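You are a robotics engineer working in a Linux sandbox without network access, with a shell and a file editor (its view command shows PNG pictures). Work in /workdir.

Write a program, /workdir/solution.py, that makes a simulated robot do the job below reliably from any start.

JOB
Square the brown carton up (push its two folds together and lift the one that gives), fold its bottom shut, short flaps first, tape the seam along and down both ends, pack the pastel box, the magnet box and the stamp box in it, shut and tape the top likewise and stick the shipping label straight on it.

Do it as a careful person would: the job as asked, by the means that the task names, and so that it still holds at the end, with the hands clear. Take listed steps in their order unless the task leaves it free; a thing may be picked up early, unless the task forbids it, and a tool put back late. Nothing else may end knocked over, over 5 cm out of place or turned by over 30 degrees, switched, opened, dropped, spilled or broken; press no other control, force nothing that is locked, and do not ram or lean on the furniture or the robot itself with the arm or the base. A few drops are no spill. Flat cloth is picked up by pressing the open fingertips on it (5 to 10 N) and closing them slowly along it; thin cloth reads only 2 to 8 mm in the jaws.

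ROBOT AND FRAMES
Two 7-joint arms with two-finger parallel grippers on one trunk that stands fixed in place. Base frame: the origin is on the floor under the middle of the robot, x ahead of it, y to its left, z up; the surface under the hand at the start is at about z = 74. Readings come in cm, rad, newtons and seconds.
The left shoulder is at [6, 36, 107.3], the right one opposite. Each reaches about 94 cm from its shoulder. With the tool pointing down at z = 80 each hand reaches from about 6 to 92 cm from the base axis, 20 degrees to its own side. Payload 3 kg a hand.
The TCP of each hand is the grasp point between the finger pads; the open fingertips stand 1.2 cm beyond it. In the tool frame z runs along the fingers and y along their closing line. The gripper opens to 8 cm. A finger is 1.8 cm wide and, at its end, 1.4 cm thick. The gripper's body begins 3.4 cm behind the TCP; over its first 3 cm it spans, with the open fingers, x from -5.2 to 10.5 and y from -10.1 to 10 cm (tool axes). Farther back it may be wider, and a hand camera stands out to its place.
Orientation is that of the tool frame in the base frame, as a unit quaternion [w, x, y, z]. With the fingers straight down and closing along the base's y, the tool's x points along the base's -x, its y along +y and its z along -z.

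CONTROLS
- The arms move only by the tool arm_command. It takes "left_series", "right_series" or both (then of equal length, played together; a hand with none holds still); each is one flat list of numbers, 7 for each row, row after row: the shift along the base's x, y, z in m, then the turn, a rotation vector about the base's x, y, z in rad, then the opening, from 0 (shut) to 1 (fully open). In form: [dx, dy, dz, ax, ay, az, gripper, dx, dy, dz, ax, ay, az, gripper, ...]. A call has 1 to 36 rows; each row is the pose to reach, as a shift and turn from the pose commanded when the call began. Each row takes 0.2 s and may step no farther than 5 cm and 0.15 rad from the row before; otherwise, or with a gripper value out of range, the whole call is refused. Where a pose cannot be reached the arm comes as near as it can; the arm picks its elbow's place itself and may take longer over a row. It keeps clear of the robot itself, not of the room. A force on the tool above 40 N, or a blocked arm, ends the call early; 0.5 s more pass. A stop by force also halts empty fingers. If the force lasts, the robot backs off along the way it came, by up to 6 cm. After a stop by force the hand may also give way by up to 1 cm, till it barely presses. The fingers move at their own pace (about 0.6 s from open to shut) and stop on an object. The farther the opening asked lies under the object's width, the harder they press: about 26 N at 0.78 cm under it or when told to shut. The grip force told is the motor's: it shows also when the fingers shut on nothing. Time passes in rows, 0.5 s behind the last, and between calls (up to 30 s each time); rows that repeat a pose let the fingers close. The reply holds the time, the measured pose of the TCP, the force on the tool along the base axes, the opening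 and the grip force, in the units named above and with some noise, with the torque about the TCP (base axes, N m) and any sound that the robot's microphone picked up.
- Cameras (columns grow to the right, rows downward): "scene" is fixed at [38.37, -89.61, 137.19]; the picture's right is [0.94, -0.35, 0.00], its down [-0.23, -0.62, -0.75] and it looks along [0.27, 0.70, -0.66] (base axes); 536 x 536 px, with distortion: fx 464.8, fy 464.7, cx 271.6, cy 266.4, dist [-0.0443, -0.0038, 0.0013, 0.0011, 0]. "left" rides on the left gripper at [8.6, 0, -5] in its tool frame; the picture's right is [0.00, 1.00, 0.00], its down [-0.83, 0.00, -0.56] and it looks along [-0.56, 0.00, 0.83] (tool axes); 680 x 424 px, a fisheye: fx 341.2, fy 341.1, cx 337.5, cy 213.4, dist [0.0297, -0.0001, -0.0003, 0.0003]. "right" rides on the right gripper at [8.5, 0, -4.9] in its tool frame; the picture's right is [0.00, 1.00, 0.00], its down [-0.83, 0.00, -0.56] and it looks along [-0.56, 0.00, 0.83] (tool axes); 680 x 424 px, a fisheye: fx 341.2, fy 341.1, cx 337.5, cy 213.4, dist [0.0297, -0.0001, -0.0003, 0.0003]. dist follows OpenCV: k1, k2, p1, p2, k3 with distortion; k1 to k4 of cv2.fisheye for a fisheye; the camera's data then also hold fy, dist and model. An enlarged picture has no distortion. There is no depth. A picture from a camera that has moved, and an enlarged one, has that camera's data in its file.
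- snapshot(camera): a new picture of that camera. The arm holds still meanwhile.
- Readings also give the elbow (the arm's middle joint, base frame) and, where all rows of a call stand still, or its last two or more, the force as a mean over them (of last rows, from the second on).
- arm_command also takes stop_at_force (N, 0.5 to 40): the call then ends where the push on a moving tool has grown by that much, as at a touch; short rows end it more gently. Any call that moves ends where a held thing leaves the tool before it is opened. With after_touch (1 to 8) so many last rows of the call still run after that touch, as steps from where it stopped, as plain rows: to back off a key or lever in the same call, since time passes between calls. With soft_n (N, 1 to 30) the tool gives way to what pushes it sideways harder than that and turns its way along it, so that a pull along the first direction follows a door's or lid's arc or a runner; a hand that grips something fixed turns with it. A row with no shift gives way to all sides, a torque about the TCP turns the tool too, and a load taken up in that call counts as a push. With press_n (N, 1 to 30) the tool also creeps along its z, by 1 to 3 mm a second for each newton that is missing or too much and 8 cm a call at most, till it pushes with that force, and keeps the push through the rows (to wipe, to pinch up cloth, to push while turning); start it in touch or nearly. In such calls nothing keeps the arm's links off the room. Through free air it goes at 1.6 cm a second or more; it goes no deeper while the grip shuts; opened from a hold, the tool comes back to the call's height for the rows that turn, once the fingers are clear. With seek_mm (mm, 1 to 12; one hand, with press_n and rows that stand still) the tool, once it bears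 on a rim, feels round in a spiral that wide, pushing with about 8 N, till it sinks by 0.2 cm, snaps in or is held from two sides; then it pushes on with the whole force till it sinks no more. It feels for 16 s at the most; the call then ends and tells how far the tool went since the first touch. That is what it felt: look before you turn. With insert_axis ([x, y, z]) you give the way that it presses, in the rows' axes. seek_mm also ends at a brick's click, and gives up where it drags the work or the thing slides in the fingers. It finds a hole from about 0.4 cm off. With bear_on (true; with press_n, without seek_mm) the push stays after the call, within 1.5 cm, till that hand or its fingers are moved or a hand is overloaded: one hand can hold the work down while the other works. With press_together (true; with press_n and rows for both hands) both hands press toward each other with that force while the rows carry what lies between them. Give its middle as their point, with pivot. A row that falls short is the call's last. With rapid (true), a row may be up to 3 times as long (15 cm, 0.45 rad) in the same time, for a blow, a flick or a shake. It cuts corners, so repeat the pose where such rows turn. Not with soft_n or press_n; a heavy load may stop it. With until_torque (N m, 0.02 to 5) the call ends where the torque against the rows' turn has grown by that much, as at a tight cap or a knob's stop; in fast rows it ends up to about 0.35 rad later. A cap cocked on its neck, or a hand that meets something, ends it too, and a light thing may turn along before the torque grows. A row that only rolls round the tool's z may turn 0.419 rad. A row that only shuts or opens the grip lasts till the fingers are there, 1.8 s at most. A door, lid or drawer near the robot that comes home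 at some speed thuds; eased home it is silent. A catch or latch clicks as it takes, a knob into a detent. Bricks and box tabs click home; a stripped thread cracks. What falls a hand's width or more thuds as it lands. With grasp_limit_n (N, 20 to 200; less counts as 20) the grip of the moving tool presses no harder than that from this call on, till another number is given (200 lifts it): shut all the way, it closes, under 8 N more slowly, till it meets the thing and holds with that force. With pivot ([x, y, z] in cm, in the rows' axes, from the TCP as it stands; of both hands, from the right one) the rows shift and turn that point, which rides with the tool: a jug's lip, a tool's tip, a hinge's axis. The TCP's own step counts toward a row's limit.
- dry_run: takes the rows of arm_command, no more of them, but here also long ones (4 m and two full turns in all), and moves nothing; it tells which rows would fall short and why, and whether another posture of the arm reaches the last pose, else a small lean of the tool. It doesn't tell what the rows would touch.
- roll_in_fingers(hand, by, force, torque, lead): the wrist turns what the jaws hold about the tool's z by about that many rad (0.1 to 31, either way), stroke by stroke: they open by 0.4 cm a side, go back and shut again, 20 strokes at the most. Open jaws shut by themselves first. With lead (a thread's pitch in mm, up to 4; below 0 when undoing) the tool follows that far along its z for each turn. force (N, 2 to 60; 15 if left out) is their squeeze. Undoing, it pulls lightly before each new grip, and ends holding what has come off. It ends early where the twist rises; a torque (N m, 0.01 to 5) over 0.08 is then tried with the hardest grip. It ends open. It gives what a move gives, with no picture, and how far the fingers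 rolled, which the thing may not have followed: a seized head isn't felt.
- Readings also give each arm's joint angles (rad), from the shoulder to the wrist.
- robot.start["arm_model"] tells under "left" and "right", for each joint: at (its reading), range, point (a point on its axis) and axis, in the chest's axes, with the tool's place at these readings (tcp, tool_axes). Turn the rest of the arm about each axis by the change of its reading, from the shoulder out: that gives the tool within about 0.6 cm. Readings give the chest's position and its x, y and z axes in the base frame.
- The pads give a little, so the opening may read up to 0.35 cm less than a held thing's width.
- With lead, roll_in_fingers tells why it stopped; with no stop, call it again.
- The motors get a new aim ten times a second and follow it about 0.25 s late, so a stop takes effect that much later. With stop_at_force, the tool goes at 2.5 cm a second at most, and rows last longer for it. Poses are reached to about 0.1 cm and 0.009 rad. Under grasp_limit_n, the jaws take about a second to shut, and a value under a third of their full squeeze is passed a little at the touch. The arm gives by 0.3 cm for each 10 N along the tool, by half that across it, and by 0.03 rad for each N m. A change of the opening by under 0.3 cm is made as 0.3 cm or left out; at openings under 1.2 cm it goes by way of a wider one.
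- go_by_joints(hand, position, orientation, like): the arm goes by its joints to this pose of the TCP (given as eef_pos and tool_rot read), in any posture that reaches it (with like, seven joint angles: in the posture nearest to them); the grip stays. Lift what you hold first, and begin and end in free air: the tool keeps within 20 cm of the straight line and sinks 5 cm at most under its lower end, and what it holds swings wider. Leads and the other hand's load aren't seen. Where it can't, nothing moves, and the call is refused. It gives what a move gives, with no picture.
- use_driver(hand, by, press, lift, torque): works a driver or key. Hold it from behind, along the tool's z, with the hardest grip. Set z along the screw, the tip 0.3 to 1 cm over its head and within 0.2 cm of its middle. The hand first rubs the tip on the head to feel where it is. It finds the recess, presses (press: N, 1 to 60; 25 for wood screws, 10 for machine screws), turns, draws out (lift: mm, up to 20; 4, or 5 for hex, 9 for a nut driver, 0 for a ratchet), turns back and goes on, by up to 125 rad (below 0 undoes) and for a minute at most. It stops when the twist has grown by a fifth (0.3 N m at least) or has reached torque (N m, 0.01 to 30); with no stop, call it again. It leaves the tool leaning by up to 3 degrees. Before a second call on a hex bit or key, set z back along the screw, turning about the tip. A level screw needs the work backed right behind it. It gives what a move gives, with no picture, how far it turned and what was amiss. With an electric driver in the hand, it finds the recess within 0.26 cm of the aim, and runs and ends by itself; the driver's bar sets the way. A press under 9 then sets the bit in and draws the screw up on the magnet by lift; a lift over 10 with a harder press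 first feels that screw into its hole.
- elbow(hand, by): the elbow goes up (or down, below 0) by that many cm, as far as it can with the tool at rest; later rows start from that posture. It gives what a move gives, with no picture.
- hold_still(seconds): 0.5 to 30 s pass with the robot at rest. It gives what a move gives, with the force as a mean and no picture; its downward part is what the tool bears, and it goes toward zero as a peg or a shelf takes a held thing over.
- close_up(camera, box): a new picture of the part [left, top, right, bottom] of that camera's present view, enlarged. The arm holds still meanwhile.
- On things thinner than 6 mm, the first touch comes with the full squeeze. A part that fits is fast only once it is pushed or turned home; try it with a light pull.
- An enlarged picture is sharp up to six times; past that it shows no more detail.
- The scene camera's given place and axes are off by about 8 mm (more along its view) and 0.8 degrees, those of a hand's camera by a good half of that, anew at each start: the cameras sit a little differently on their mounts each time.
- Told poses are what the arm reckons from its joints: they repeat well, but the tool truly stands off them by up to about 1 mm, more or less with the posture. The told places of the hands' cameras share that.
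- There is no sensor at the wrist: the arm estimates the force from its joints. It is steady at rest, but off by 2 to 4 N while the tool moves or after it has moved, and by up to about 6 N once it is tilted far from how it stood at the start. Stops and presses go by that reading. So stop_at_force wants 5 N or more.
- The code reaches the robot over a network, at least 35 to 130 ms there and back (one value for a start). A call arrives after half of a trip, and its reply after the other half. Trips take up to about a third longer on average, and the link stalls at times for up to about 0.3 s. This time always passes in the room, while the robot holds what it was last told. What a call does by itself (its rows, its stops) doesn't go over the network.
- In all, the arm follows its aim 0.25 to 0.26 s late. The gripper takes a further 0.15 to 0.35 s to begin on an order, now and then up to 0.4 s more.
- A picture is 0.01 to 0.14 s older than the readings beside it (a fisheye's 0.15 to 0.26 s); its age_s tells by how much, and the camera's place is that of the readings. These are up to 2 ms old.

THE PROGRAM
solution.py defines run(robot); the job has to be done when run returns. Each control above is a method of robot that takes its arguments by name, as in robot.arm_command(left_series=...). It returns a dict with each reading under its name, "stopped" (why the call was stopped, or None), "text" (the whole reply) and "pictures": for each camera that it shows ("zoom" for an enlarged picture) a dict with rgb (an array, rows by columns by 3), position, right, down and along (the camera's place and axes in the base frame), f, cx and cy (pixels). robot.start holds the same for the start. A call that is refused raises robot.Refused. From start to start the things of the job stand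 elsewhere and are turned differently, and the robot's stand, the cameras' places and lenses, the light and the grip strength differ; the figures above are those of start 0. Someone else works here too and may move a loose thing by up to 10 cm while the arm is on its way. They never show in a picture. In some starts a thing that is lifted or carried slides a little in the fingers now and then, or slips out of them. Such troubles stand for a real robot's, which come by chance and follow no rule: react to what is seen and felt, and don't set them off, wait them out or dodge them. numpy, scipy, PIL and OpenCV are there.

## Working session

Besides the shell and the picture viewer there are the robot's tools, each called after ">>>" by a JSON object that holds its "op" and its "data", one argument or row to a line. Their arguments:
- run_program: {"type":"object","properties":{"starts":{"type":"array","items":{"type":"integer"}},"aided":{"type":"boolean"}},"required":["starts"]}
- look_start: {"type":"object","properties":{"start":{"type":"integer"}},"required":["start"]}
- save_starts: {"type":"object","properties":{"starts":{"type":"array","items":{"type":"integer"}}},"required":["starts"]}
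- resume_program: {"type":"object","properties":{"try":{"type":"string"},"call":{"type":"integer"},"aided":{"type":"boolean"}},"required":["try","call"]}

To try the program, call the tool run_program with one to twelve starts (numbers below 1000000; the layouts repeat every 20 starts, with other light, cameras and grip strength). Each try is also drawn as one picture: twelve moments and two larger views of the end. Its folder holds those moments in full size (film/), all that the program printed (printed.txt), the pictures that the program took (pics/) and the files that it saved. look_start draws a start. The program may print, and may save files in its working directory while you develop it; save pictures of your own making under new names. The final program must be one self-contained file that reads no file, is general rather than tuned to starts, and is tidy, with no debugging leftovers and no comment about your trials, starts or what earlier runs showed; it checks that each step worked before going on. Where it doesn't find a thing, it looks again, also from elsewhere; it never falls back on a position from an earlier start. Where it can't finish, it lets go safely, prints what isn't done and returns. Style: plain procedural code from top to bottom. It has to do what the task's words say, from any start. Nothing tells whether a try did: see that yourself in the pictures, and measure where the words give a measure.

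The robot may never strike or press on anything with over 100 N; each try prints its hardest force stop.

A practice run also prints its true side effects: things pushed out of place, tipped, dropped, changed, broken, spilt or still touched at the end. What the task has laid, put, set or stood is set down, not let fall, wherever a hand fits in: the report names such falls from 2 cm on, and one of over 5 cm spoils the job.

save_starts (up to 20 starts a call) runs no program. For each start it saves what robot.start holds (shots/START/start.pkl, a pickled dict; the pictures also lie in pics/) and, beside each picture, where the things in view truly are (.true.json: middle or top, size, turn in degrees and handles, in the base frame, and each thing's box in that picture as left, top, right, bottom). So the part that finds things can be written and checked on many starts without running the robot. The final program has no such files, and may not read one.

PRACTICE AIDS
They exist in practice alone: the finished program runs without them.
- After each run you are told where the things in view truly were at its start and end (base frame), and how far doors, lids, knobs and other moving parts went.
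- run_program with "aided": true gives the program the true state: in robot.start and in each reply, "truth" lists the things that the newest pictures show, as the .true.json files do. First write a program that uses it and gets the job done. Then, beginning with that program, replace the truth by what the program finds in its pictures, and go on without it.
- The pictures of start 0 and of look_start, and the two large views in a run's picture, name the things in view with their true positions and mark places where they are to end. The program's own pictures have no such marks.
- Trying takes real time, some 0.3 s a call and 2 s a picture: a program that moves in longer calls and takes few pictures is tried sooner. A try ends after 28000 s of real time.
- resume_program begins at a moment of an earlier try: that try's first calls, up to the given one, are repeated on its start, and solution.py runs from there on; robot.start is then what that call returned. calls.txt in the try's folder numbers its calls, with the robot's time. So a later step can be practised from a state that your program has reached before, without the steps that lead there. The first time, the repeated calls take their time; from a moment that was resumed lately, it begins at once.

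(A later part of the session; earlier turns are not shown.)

View /workdir/pics/m.png

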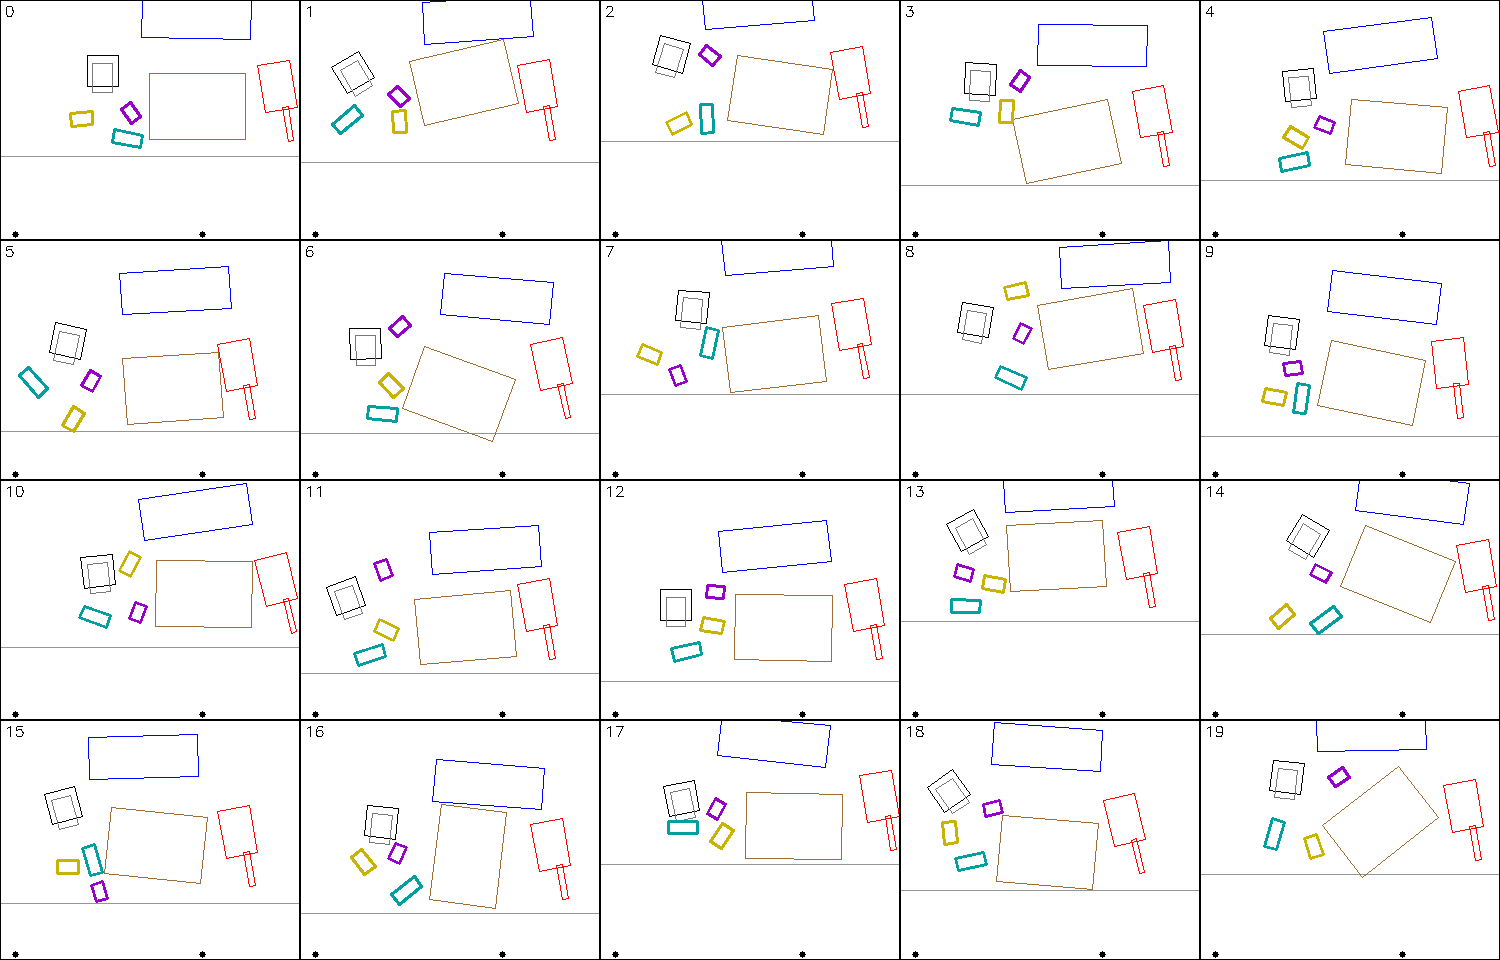

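```bash
cd /workdir/runs; for d in 006_start0 007_start12; do echo "## $d"; sed -n '/^def fold_poses\|^def run/,$p' $d/solution.py | head -40; cut -c1-170 $d/printed.txt | head -30; done; cat 048_start22/printed.txt | head; cat 048_start22/calls.txt | head -8
```

```text
## 006_start0
def run(robot):
    init(robot)
    R=rot(Y,17)@DOWN
    move(left=[(V(45,12,118),R)], right=[(V(45,-42,118),R)],step=4.9)
    out={'left':snap('left')}; out['tl']=truth()
    out['right']=snap('right'); out['tr']=truth()
    pickle.dump(out,open('survey.pkl','wb'))
## 007_start12
def run(robot):
    init(robot)
    RL=down(-90); RR=rot(X,12)@down(90)
    x=45.0
    move(left=[(V(x,-8.3,90),RL,5),(V(x,-8.3,75.4),RL,5)], right=[(V(x,-49.5,95),RR,5),(V(x,-49.5,75.5),RR,5)])
    print(st('left'),st('right')); snap('scene'); tr()
    go('left',(V(x,-9.3,75.4),)); tr()
    r=go('right',(V(x,-46,75.5),),stop_at_force=8); tr(st('left')+st('right'))
    p0=pos('right')
    for a in [3,6,10,20,30,45]:
        go('right',(p0+V(0,15*(1-np.cos(rad(a))),15*np.sin(rad(a))),),step=1.0)
        tr(f"{a} {st('left')} {st('right')}")
    snap('scene'); tr()
    for a in [30,20]:
        go('right',(p0+V(0,15*(1-np.cos(rad(a))),15*np.sin(rad(a))),),step=1.0)
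        tr(f"{a} {st('left')} {st('right')}")
    go('right',(P('right')+V(0,-5,0),)); tr()
    note(robot.hold_still(seconds=5)); tr()
L[45.0, -8.2, 75.9] F[0.1, -0.8, -0.5] STOP:stopped in row 17 (right hand): the force on the tool passed its limit at 40 N (the readings are from after the stop); the com
 C[45.3, -21.1, 74.2] yaw-91.0 tilt0 bbf=0 fbf=0 lbf=0 rbf=-0 btf=0 ftf=0 ltf=0 bw=178 lw=2 
 C[45.3, -21.3, 74.2] yaw-91.0 tilt0 bbf=0 fbf=0 lbf=0 rbf=-0 btf=0 ftf=0 ltf=0 bw=178 lw=2 
L[45.0, -9.1, 75.4] F[-0.4, 2.6, -0.1] STOP:stopped in row 1 (right hand): the force on the tool changed by as much as was asked; the commanded pose now lies on the row's
3 L[45.1, -9.1, 75.4] F[-0.4, 0.7, -0.5] R[44.9, -48.0, 76.8] F[-0.1, 1.2, -1.4] C[45.5, -21.0, 74.2] yaw-90.0 tilt0 bbf=0 fbf=0 lbf=0 rbf=-0 btf=0 ftf=0 ltf=0 bw=178 lw=
6 L[45.1, -9.1, 75.4] F[-0.5, 0.6, -0.4] R[45.0, -47.8, 77.6] F[-0.4, 0.4, -1.5] C[45.5, -21.0, 74.2] yaw-90.0 tilt0 bbf=0 fbf=0 lbf=0 rbf=-0 btf=0 ftf=0 ltf=0 bw=178 lw=
10 L[45.1, -9.1, 75.4] F[-0.4, 0.6, -0.5] R[45.0, -47.8, 78.6] F[-1.4, -0.2, -1.0] C[45.5, -21.0, 74.2] yaw-90.0 tilt0 bbf=0 fbf=0 lbf=0 rbf=-0 btf=0 ftf=0 ltf=0 bw=178 l
20 L[45.1, -9.1, 75.4] F[-0.5, 0.6, -0.5] R[44.9, -47.1, 81.1] F[-1.0, -1.1, -1.6] C[45.5, -21.0, 74.2] yaw-90.0 tilt0 bbf=0 fbf=0 lbf=0 rbf=-0 btf=0 ftf=0 ltf=0 bw=178 l
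30 L[45.1, -9.1, 75.4] F[-0.6, 0.6, -0.6] R[44.9, -46.0, 83.5] F[-0.3, 0.0, -1.6] C[45.5, -21.0, 74.2] yaw-90.0 tilt0 bbf=0 fbf=0 lbf=0 rbf=-0 btf=0 ftf=0 ltf=0 bw=178 lw
45 L[45.1, -9.1, 75.4] F[-0.6, 0.4, -1.1] R[45.0, -43.6, 86.6] F[-1.1, 0.1, -1.1] C[45.5, -21.0, 74.2] yaw-90.0 tilt0 bbf=0 fbf=0 lbf=0 rbf=-0 btf=0 ftf=0 ltf=0 bw=178 lw
 C[45.5, -21.0, 74.2] yaw-90.0 tilt0 bbf=0 fbf=0 lbf=0 rbf=-0 btf=0 ftf=0 ltf=0 bw=178 lw=2 rw=2 
30 L[45.0, -9.1, 75.4] F[-0.6, 0.4, -1.1] R[45.0, -46.0, 83.5] F[-0.9, 0.7, 0.8] C[45.5, -21.0, 74.2] yaw-90.0 tilt0 bbf=0 fbf=0 lbf=0 rbf=-0 btf=0 ftf=0 ltf=0 bw=178 lw=
20 L[45.1, -9.1, 75.4] F[-0.9, 0.5, -1.2] R[45.0, -47.1, 81.2] F[-1.9, 0.6, 1.3] C[45.5, -21.0, 74.2] yaw-90.0 tilt0 bbf=0 fbf=0 lbf=0 rbf=-0 ftf=0 ltf=0 bw=178 lw=2 rw=2
 C[45.5, -21.0, 74.2] yaw-90.0 tilt0 bbf=0 fbf=0 lbf=0 rbf=-0 ftf=0 ltf=0 bw=178 lw=2 rw=2 
 C[45.5, -21.0, 74.2] yaw-90.0 tilt0 bbf=0 fbf=0 lbf=0 rbf=-0 ftf=0 ltf=0 bw=178 lw=2 rw=2 
1 1.4 s arm_command
2 2.7 s arm_command
3 3.8 s hold_still
4 3.9 s snapshot
5 4.9 s hold_still
6 5.0 s snapshot
7 6.9 s arm_command
8 8.0 s hold_still
```

```bash
cd /workdir/runs; for d in 008_start12 009_start12; do echo "## $d"; sed -n '/^def fold_poses\|^def run/,$p' $d/solution.py | head -24 | cut -c1-230; cut -c1-200 $d/printed.txt | sed 's/[a-z]tf=-\?0 //g; s/[a-z]bf=-\?0 //g' | head -22; done; grep -l "stop_at_force=12" */solution.py | head -3
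```

```text
## 008_start12
def run(robot):
    init(robot)
    RL=down(-90); RR=down(90)
    x=45.0
    move(left=[(V(x,-8.3,90),RL,5),(V(x,-8.3,76),RL,5)], right=[(V(x,-49,95),RR,5),(V(x,-49,76),RR,5)])
    go('left',(V(x,-8.3,74.5),),stop_at_force=6,step=0.2); print(st('left'))
    go('right',(V(x,-49,74.5),),stop_at_force=6,step=0.2); print(st('right'))
    zl=pos('left')[2]+0.15; zr=pos('right')[2]+0.15
    move(left=[(V(x,-8.3,zl),),(V(x,-9.2,zl),)],right=[(V(x,-49,zr),),(V(x,-48.6,zr),)]); snap('scene'); tr()
    r=go('right',(V(x,-46,zr),),stop_at_force=12,step=0.2); tr(st('left')+st('right'))
    p0=P('right')
    for a in [2,4,6,10,20,30,45]:
        go('right',(p0+V(0,15*(np.cos(rad(2))-np.cos(rad(a+2))),15*np.sin(rad(a))),),step=1.0)
        tr(f"{a} {st('left')} {st('right')}")
    snap('scene'); tr()
    for a in [30,20]:
        go('right',(p0+V(0,15*(1-np.cos(rad(a))),15*np.sin(rad(a))),),step=1.0)
        tr(f"{a} {st('right')}")
    go('right',(P('right')+V(0,-3,0),)); tr()
    note(robot.hold_still(seconds=5)); tr()
L[45.06, -8.3, 75.24] F[0.3, -1.0, 0.8] STOP 
R[45.01, -49.03, 75.23] F[-1.5, -0.4, 0.3] STOP 
 C[45.3, -21.2, 74.2] yaw-91.0 tilt0 bw=178 lw=2 
L[44.93, -8.87, 75.37] F[-1.1, 0.3, 0.1] STOP R[45.03, -47.64, 75.42] F[0.2, -3.2, 0.3] STOP  C[45.4, -20.8, 74.2] yaw-90.0 tilt0 bw=178 lw=2 
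2 L[44.91, -8.85, 75.36] F[-1.4, 1.4, 0.3]  R[44.92, -47.62, 75.8] F[-0.2, -3.6, -1.1]  C[45.4, -20.7, 74.3] yaw-91.0 tilt1 bw=178 lw=2 
4 L[44.93, -8.85, 75.36] F[-1.3, 1.2, -0.5]  R[44.93, -47.59, 76.44] F[0.1, -2.8, -1.9]  C[45.4, -20.7, 74.5] yaw-91.0 tilt2 bw=178 lw=2 
6 L[44.93, -8.82, 75.36] F[-1.5, 2.1, 0.1]  R[44.94, -47.55, 76.88] F[0.8, -3.9, -2.9]  C[45.4, -20.7, 74.6] yaw-91.0 tilt2 bw=178 lw=2 
10 L[44.94, -8.79, 75.35] F[-1.6, 3.3, 0.0]  R[44.96, -47.43, 77.98] F[-0.2, -5.2, -1.2]  C[45.4, -20.7, 74.9] yaw-91.0 tilt4 bw=178 lw=2 
20 L[44.96, -8.57, 75.35] F[-1.9, 8.6, 1.0]  R[44.95, -46.92, 80.51] F[-1.0, -12.4, 1.1]  C[45.4, -20.4, 75.7] yaw-91.0 tilt8 bw=178 lw=2 
30 L[45.0, -8.21, 75.33] F[-2.1, 17.5, 3.5]  R[44.98, -46.08, 83.07] F[0.5, -23.2, 3.8]  C[45.5, -19.9, 76.4] yaw-91.0 tilt12 bw=178 lw=2 
45 L[45.06, -7.79, 75.33] F[-0.6, -0.2, -0.6] STOP  R[45.05, -44.92, 85.36] F[-1.1, 1.0, -0.4] STOP  C[45.6, -19.8, 74.2] yaw-90.0 tilt0 bw=178 lw=2 
 C[45.6, -19.8, 74.2] yaw-90.0 tilt0 bw=178 lw=2 rw=2 
30 R[45.07, -45.78, 82.9] F[-0.1, 0.9, -0.3]  C[45.6, -19.8, 74.2] yaw-90.0 tilt0 bw=178 lw=2 rw=2 
20 R[45.04, -46.84, 80.52] F[-0.3, 1.3, -0.9]  C[45.6, -19.8, 74.2] yaw-90.0 tilt0 bw=178 lw=2 rw=2 
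 C[45.6, -19.8, 74.2] yaw-90.0 tilt0 bw=178 lw=2 rw=2 
 C[45.6, -19.8, 74.2] yaw-90.0 tilt0 bw=178 lw=2 rw=2 
## 009_start12
def run(robot):
    init(robot)
    tr(st('left')+st('right'))
    p0=P('left')+V(0,-0.6,0); q0=P('right')+V(0,0.5,0)
    move(left=[(p0,)],right=[(q0,)]); tr(st('left')+st('right'))
    for a in [2,4,6,10,15,20,30,45]:
        go('left',(p0+V(0,-22*(np.cos(rad(2))-np.cos(rad(a+2))),22*np.sin(rad(a))),),step=1.0)
        tr(f"{a} {st('left')} {st('right')}")
        if S['r']['stopped']: break
    snap('scene'); tr()
    for a in [35,25]:
        go('left',(p0+V(0,-22*(np.cos(rad(2))-np.cos(rad(a+2))),22*np.sin(rad(a))),),step=1.0)
        tr(f"{a} {st('left')}")
    go('left',(P('left')+V(0,6,0),)); tr()
    note(robot.hold_still(seconds=5)); tr()
L[44.93, -8.87, 75.36] F[-1.1, 0.3, 0.1] STOP R[45.04, -47.64, 75.45] F[0.2, -3.2, 0.3] STOP  C[45.4, -20.8, 74.2] yaw-90.0 tilt0 bw=178 lw=2 rw=2 
L[45.01, -8.95, 75.36] F[-3.3, 14.4, 3.9] R[44.89, -47.66, 75.41] F[0.9, -16.5, 0.6]  C[45.4, -20.8, 74.2] yaw-91.0 tilt0 bw=178 lw=2 rw=2 
2 L[44.97, -8.97, 75.84] F[-1.8, 14.7, -2.8]  R[44.89, -47.65, 75.33] F[0.9, -16.4, -0.9]  C[45.4, -20.8, 74.5] yaw-91.0 tilt1 bw=178 lw=2 rw=2 
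4 L[44.99, -8.98, 76.61] F[-1.7, 16.1, -3.4]  R[44.88, -47.66, 75.33] F[0.7, -17.3, -1.2]  C[45.4, -20.8, 75.0] yaw-91.0 tilt2 bw=178 lw=2 rw=2 
6 L[44.98, -9.05, 77.41] F[-1.3, 16.5, -2.7]  R[44.89, -47.67, 75.34] F[0.6, -17.9, -1.3]  C[45.4, -20.9, 75.2] yaw-91.0 tilt5 bw=173 lw=7 rw=7 
10 L[44.97, -9.29, 79.01] F[-0.9, 18.5, -1.0]  R[44.9, -47.75, 75.34] F[0.4, -18.9, -1.5]  C[45.4, -21.0, 76.0] yaw-91.0 tilt10 bw=169 lw=11 rw=11 
15 L[45.06, -9.72, 80.93] F[-1.5, 19.2, -0.2]  R[44.89, -47.8, 75.33] F[0.7, -20.4, -1.8]  C[45.5, -21.2, 76.9] yaw-91.0 tilt15 bw=164 lw=16 rw=16 
20 L[45.13, -10.33, 82.9] F[-1.9, 23.1, 4.6]  R[44.88, -47.84, 75.37] F[0.5, -21.9, -1.8]  C[45.5, -21.5, 77.9] yaw-91.0 tilt20 bw=158 lw=22 rw=22 
30 L[45.18, -12.1, 86.64] F[-2.2, 24.1, 9.0]  R[44.85, -47.92, 75.34] F[0.2, -24.0, -1.8]  C[45.5, -22.4, 79.8] yaw-91.0 tilt31 bw=148 lw=32 rw=32 
45 L[45.2, -16.07, 91.66] F[-1.0, 19.3, 14.8]  R[44.84, -47.96, 75.37] F[-0.3, -24.7, -1.6]  C[45.5, -24.3, 82.3] yaw-91.0 tilt47 bw=130 lw=50 rw=50 
 C[45.5, -24.3, 82.3] yaw-91.0 tilt47 bw=130 lw=50 
35 L[45.2, -13.32, 88.57] F[-1.9, 18.8, 13.2]  C[45.5, -22.9, 80.7] yaw-91.0 tilt36 bw=141 lw=39 
25 L[45.23, -11.16, 84.96] F[-1.9, 22.4, 10.6]  C[45.5, -21.9, 78.9] yaw-91.0 tilt25 bw=152 lw=28 
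 C[45.2, -20.0, 74.2] yaw-90.0 tilt0 bw=166 lw=14 
 C[45.2, -20.0, 74.2] yaw-90.0 tilt0 bw=166 lw=14 
008_start12/solution.py
018_start12/solution.py
019_start12/solution.py
```

```bash
cd /workdir/runs; for d in $(grep -l "def fold_poses" */solution.py | cut -d/ -f1); do echo "## $d"; grep "steps=" $d/solution.py | cut -c1-400; cut -c1-200 $d/printed.txt | sed 's/[a-z]tf=-\?0 //g; s/[a-z]bf=-\?0 //g' | head -22; done | tail -32; for d in $(grep -l "def gl" */solution.py | cut -d/ -f1); do echo "## $d";  cut -c1-220 $d/printed.txt | sed 's/[a-z]tf=-\?0 //g; s/[a-z]bf=-\?0 //g' | head -22; done | tail -32
```

```text
## 011_start12
    steps=[(0,2,0,0,0.55,0),(6,0,0,0,0.55,0),(12,0,0,0,0.5,0),(18,6,0,0,0.3,0),(24,16,0,0,0.2,0.3),(32,28,0,5,0.2,0.6),(45,45,5,12,0.15,0.8),(54,54,9,16,0.15,0.8),(62.5,62.5,14,20,0.15,0.8),(56,56,11,18,0.1,0.5),(51,51,8,16,0.1,0.2),(66,36,-7,28,0.1,0.2),(80,22,-18,34,0.1,0.2),(88,13,-22,38,0.1,0.2)]
L[44.93, -8.87, 75.36] F[-1.1, 0.3, 0.1] STOP R[45.04, -47.64, 75.45] F[0.2, -3.2, 0.3] STOP  C[45.4, -20.8, 74.2] yaw-90.0 tilt0 bw=178 lw=2 rw=2 
0 2 L[45.01, -8.92, 75.34] F[-3.1, 12.6, 5.5]  R[44.95, -47.64, 75.4] F[1.1, -15.2, 1.2]  0 [2.0, 2.0]
6 0 L[45.03, -8.94, 77.29] F[-2.4, 13.6, -2.1]  R[44.92, -47.6, 75.23] F[-0.5, -15.4, 9.1]  3 [2.0, 2.0]
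12 0 L[45.03, -9.12, 79.56] F[-3.0, 19.2, -1.3]  R[44.93, -47.63, 75.23] F[-5.4, -12.8, 15.3]  7 [2.0, 2.0]
18 6 L[45.01, -9.87, 81.97] F[-2.4, 10.1, -0.9]  R[44.94, -47.64, 76.36] F[-0.2, -7.7, -1.7]  17 [22.7, 22.7]
24 16 L[44.98, -10.73, 84.42] F[-1.5, 4.4, -1.8]  R[44.89, -47.12, 79.17] F[1.1, -4.9, -1.6]  24 [40.8, 40.8]
32 28 L[44.99, -12.19, 87.46] F[-1.6, 3.1, -1.8]  R[44.9, -45.95, 82.41] F[0.0, -2.4, -2.4]  32 [61.9, 61.9]
45 45 L[45.01, -15.15, 91.49] F[-0.9, 1.5, -2.1]  R[44.87, -43.43, 85.97] F[-0.2, -1.0, -2.2]  45 [91.5, 91.5]
54 54 L[45.03, -17.7, 93.64] F[-2.2, 1.6, -1.0]  R[44.85, -41.74, 87.53] F[-0.5, -0.8, -3.0]  54 [109.7, 109.7]
62.5 62.5 L[44.99, -20.32, 95.29] F[-2.0, 2.0, -2.2]  R[44.9, -39.92, 88.64] F[-1.2, -0.7, -2.0]  62 [126.3, 126.3]
56 56 L[45.05, -18.16, 93.78] F[-1.2, -0.1, -0.8]  R[44.91, -41.43, 87.46] F[-0.9, -0.5, -0.9]  56 [112.7, 112.7]
51 51 L[45.0, -16.71, 92.41] F[-0.3, 1.2, -0.3]  R[44.85, -42.44, 86.43] F[-0.5, -0.5, -0.9]  51 [103.1, 103.1]
66 36 L[45.07, -21.82, 95.74] F[-1.0, 0.4, -1.2]  R[44.86, -45.12, 83.34] F[0.2, -0.1, -1.1]  66 [102.8, 102.8]
80 22 L[44.95, -26.92, 97.41] F[-1.1, 0.6, 0.7]  R[44.85, -46.92, 79.96] F[-2.5, 0.5, -0.9]  80 [101.2, 101.2]
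88 13 L[44.97, -26.95, 97.38] F[0.3, 1.2, 3.9]  R[44.88, -47.07, 79.36] F[-1.6, -0.5, -0.9]  81 [98.8, 98.8]
 C[45.2, -24.2, 83.0] yaw-90.0 tilt52 bw=128 lw=52 rw=52 
 C[45.2, -24.2, 83.0] yaw-90.0 tilt52 bw=128 lw=52 rw=52 
## 012_start12
    steps=[(3,0,0,0,0.6,0.1),(6,0,0,0,0.6,0.15),(13,0,0,0,0.6,0.15),(18,6,0,0,0.3,0.1),(24,16,0,0,0.2,0.2),(32,28,0,5,0.2,0.2),(45,45,5,12,0.15,0.2),(54,54,9,16,0.15,0.2),(62.5,62.5,14,20,0.15,0.2),(50,58,11,16,0.15,0.0),(36,54,11,12,0.15,0.0),(22,54,13,10,0.15,0.0),(10,56,15,8,0.15,0.0),(2,58,15,8,0.15,0.1)]
L[45.01, -20.34, 94.67] F[-0.9, 2.6, -0.2] R[44.92, -39.96, 88.0] F[0.5, -1.8, -1.9]  C[45.3, -26.6, 83.9] yaw-92.0 tilt63 bw=54 lw=126 rw=126 
L[45.01, -16.35, 91.85] F[-0.6, 0.8, -0.6] R[44.91, -40.94, 87.35] F[-0.9, -0.7, -0.6]  C[45.4, -24.7, 82.5] yaw-91.0 tilt50 bw=71 lw=109 rw=109 
L[45.02, -12.82, 87.95] F[-1.0, -0.8, 0.2] R[44.88, -41.67, 86.81] F[-0.4, 1.0, -1.0]  C[45.3, -23.0, 80.5] yaw-91.0 tilt35 bw=88 lw=92 rw=92 
L[44.98, -10.22, 83.24] F[-1.7, -1.4, -0.1] R[44.87, -41.69, 86.79] F[-1.2, 1.3, -1.4]  C[45.3, -21.0, 74.2] yaw-90.0 tilt0 bw=115 lw=65 rw=65 
L[45.02, -9.0, 78.79] F[-0.2, -0.5, 0.3] R[44.89, -41.16, 87.15] F[-0.5, -1.2, -1.1]  C[45.3, -21.0, 74.2] yaw-90.0 tilt0 bw=116 lw=64 rw=64 
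L[45.03, -8.73, 75.84] F[0.4, 1.3, 1.2] R[44.88, -40.7, 87.54] F[-0.7, -0.4, -1.4]  C[45.3, -21.1, 74.2] yaw-90.0 tilt0 bw=118 lw=62 rw=62 
 C[45.3, -21.1, 74.2] yaw-90.0 tilt0 bw=118 lw=62 rw=62 
bbf:[36.4, -28.0, 87.9]0.0 btf:[54.2, -28.0, 87.9]0.0 bw:[45.3, -28.0, 87.9]117.5 fbf:[36.4, -21.1, 74.2]0.1 ftf:[54.2, -21.1, 74.2]0.0
## 013_start12
L[33.87, -20.12, 87.91] F[1.2, -1.5, -0.1]  [0.98, 0.6, 0.34, 2.23, -2.41, 1.45, 1.21] 
L[33.87, -20.1, 87.91] F[0.7, -1.5, 0.0] 0.32 C[45.3, -21.1, 74.2] yaw-90.0 tilt0 bw=117 lw=63 rw=63 
L[56.83, -19.54, 100.16] F[-0.9, 0.6, -0.7]  C[42.7, -22.0, 88.1] yaw-90.0 tilt88 bbf=-2 bw=112 lw=68 rw=68 
bw:[57.1, -27.4, 88.6]111.5 lw:[49.9, -13.5, 88.4]68.5 rw:[49.9, -35.9, 88.3]68.5
Traceback (most recent call last):
  File "solution.py", line 167, in run
    go('left',(gl(th)+Z*0.1,),step=1); snap('scene'); tr(st('left')); trf('wall','front bottom')
                                                         ~~^^^^^^^^
  File "solution.py", line 110, in st
    def st(h): return f"{h[0].upper()}{np.round(pos(h),2).tolist()} F{np.round(force(h),1).tolist()} " + ('STOP ' if S['r']['stopped'] else '')
                                                ~~~^^^
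  File "solution.py", line 24, in pos
    def pos(h): return V(*S['r'][h + '_eef_pos'])
                          ~~~~~~^^^^^^^^^^^^^^^^
KeyError: 'left_eef_pos'
## 014_start12
R[42.89, -29.11, 98.15] F[-1.4, 0.6, 0.5]  [0.09, -0.38, -0.05, 2.74, 0.56, 0.85, -1.93] 
R[42.89, -29.11, 98.06] F[-3.5, 0.9, -0.6] 0.32 C[42.8, -21.8, 86.7] yaw-89.0 tilt90 fbf=1 bw=113 lw=67 rw=67 
90 L[57.71, -15.98, 98.44] F[-1.0, -1.5, -1.0] R[42.37, -31.97, 98.47] F[0.7, 0.3, -0.8]  C[42.3, -24.6, 87.1] yaw-90.0 tilt91 bbf=1 fbf=-1 bw=87 lw=93 rw=93 
120 L[56.53, -12.31, 98.43] F[-0.2, -5.1, -2.1] R[43.42, -35.72, 98.47] F[1.4, 4.4, -0.6]  C[43.4, -28.3, 87.1] yaw-90.0 tilt91 fbf=-2 bw=57 lw=123 rw=123 
140 L[54.73, -10.81, 98.47] F[-0.5, -17.1, -2.5] R[44.98, -37.21, 98.42] F[0.7, 16.4, 0.5]  C[44.6, -29.9, 87.0] yaw-87.0 tilt90 fbf=-1 lbf=-2 bw=45 lw=135 rw=135 
160 L[52.43, -9.82, 98.51] F[0.6, -26.6, -1.0] R[47.15, -38.05, 98.31] F[-2.6, 26.4, -1.6]  C[45.8, -30.7, 87.0] yaw-75.0 tilt90 bbf=-7 fbf=-6 lbf=-2 bw=45 lw=135 rw=135 
160 L[57.68, -16.19, 98.3] F[-0.6, 1.1, -1.6] R[42.35, -31.71, 98.26] F[-1.4, -0.1, -2.1]  C[42.3, -24.2, 86.9] yaw-90.0 tilt90 lbf=-2 bw=90 lw=90 rw=90 
 C[42.4, -24.3, 86.6] yaw-90.0 tilt90 lbf=-1 bw=91 lw=89 rw=89 
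bw:[57.7, -24.3, 86.6]90.6 lw:[50.0, -13.1, 86.6]89.4 rw:[50.1, -35.5, 86.6]89.4
```

```bash
cd /workdir/runs; for d in 015 018 020 024 027 030 033 036 038; do echo "## $d $(grep -o 'th[0-9]* ' ${d}_start12/printed.txt | uniq | tr -d '\n' | cut -c1-100)"; done; for d in $(grep -l "^    turn_over(B)" */solution.py | cut -d/ -f1 | tail -1); do echo "## $d";  cut -c1-260 $d/printed.txt | head -30; done
```

```text
## 015 
## 018 th88 th90 th88 
## 020 
## 024 
## 027 
## 030 
## 033 th89 
## 036 th89 
## 038 th89 
## 032_start12
(array([ 48.2, -19.8,  74. ]), array([[ 0.93969262, -0.34202014,  0.        ],
       [ 0.34202014,  0.93969262,  0.        ],
       [ 0.        ,  0.        ,  1.        ]]))
slid L[53.76, -13.9, 90.05] F[-0.6, 6.2, -0.6]  R[50.41, -32.05, 90.06] F[-1.5, -4.9, 0.1]  
(array([ 49.5, -22.6,  74. ]), array([[ 0.98480775,  0.17364818,  0.        ],
       [-0.17364818,  0.98480775,  0.        ],
       [ 0.        ,  0.        ,  1.        ]]))
sq [[-3.7, 14.1, 1.5], [-1.9, -13.9, 2.5]]  [0.82, 0.58, -0.22, 2.0, 1.89, 1.23, -2.54] [-1.94, 1.5, 1.21, 2.65, -0.36, 0.64, -1.66]
turned [[2.1, 10.1, 0.9], [-2.0, -9.7, 0.1]]  [0.62, 0.87, -0.13, 1.58, 1.91, 1.41, -0.88] [-1.58, 1.39, 1.22, 2.26, 0.32, 0.8, -0.55]
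down [[2.7, 11.7, 1.5], [-2.7, -10.8, 0.3]]  [0.61, 0.9, -0.12, 1.56, 1.92, 1.41, -0.89] [-1.57, 1.4, 1.2, 2.25, 0.31, 0.8, -0.57]
bw:[57.2, -16.1, 87.6]91.0 lw:[55.8, -23.6, 98.9]89.0 rw:[55.9, -23.7, 76.5]89.0
sq [[-4.0, 14.7, 3.3], [-2.8, -12.7, 4.8]]  [0.64, 0.74, -0.1, 1.84, 1.94, 1.41, -1.02] [-1.73, 1.37, 1.18, 2.47, 0.3, 0.76, -0.62]
turned [[-1.1, 13.0, -0.3], [-0.7, -10.9, 0.8]]  [0.62, 0.85, -0.07, 1.65, 1.78, 1.2, 0.65] [-1.38, 0.98, 1.04, 2.32, 0.7, 0.78, 0.69]
down [[-0.6, 12.5, 3.7], [-0.0, -12.0, 1.1]]  [0.61, 0.88, -0.06, 1.63, 1.78, 1.2, 0.64] [-1.36, 1.01, 1.01, 2.31, 0.69, 0.77, 0.68]
bw:[53.5, -15.4, 79.2]91.0 lw:[63.2, -25.1, 79.3]89.0 rw:[41.2, -21.0, 79.3]89.0
(array([ 52.1, -23. ,  74. ]), array([[ 0.98480775,  0.17364818,  0.        ],
       [-0.17364818,  0.98480775,  0.        ],
       [ 0.        ,  0.        ,  1.        ]]))
 c[52.1, -22.9, 0.0] y-10 th89 b:90,?,90,90 t:0,1,0,1 
slid L[43.99, -18.47, 87.82] F[-3.6, 1.8, -0.3]  R[59.91, -27.6, 87.9] F[0.8, -1.8, 1.0]  
(array([ 52.1, -22.8,  74. ]), array([[ 0.5      , -0.8660254,  0.       ],
       [ 0.8660254,  0.5      ,  0.       ],
       [ 0.       ,  0.       ,  1.       ]]))
2 L[44.36, -18.37, 97.0] F[0.4, -0.7, -3.5] R[58.33, -26.51, 97.56] F[-0.2, -1.2, 0.1] left hand out of reach, approached as far as the arm can: row 2 (row 2: joint 5, 6 at its end (1 is at the shoulder); short by 1.8 cm and 0.07 rad) c[52.0, -22.9, 0.0] y61 t
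7 L[44.46, -18.41, 96.29] F[1.1, 0.2, -2.1] R[58.21, -26.4, 96.29] F[-0.8, -0.1, 1.1] left hand out of reach, approached as far as the arm can: row 1 (row 1: joint 5, 6 at its end (1 is at the shoulder); short by 0.6 cm and 0.035 rad) c[52.0, -22.9, -0.0] y61 
11 L[44.17, -18.14, 95.71] F[1.6, 0.0, -1.3] R[58.91, -26.78, 95.18] F[-0.6, -1.2, 0.8] left hand out of reach, approached as far as the arm can: row 1 (row 1: joint 5, 6 at its end (1 is at the shoulder); short by 0.5 cm and 0.035 rad) c[52.0, -22.9, -0.0] y6
13 L[44.05, -18.0, 95.36] F[1.0, -0.7, -1.4] R[59.63, -27.15, 94.29] F[-2.0, -1.0, 0.2] left hand out of reach, approached as far as the arm can: row 1 (row 1: joint 5, 6 at its end (1 is at the shoulder); short by 0.8 cm and 0.07 rad) c[52.0, -22.9, -0.0] y61
 c[52.0, -22.9, -0.0] y60 th89 b:?,?,90,90 t:0,1,1,1 
(array([ 52.1, -22.8,  74. ]), array([[ 0.5      , -0.8660254,  0.       ],
       [ 0.8660254,  0.5      ,  0.       ],
```

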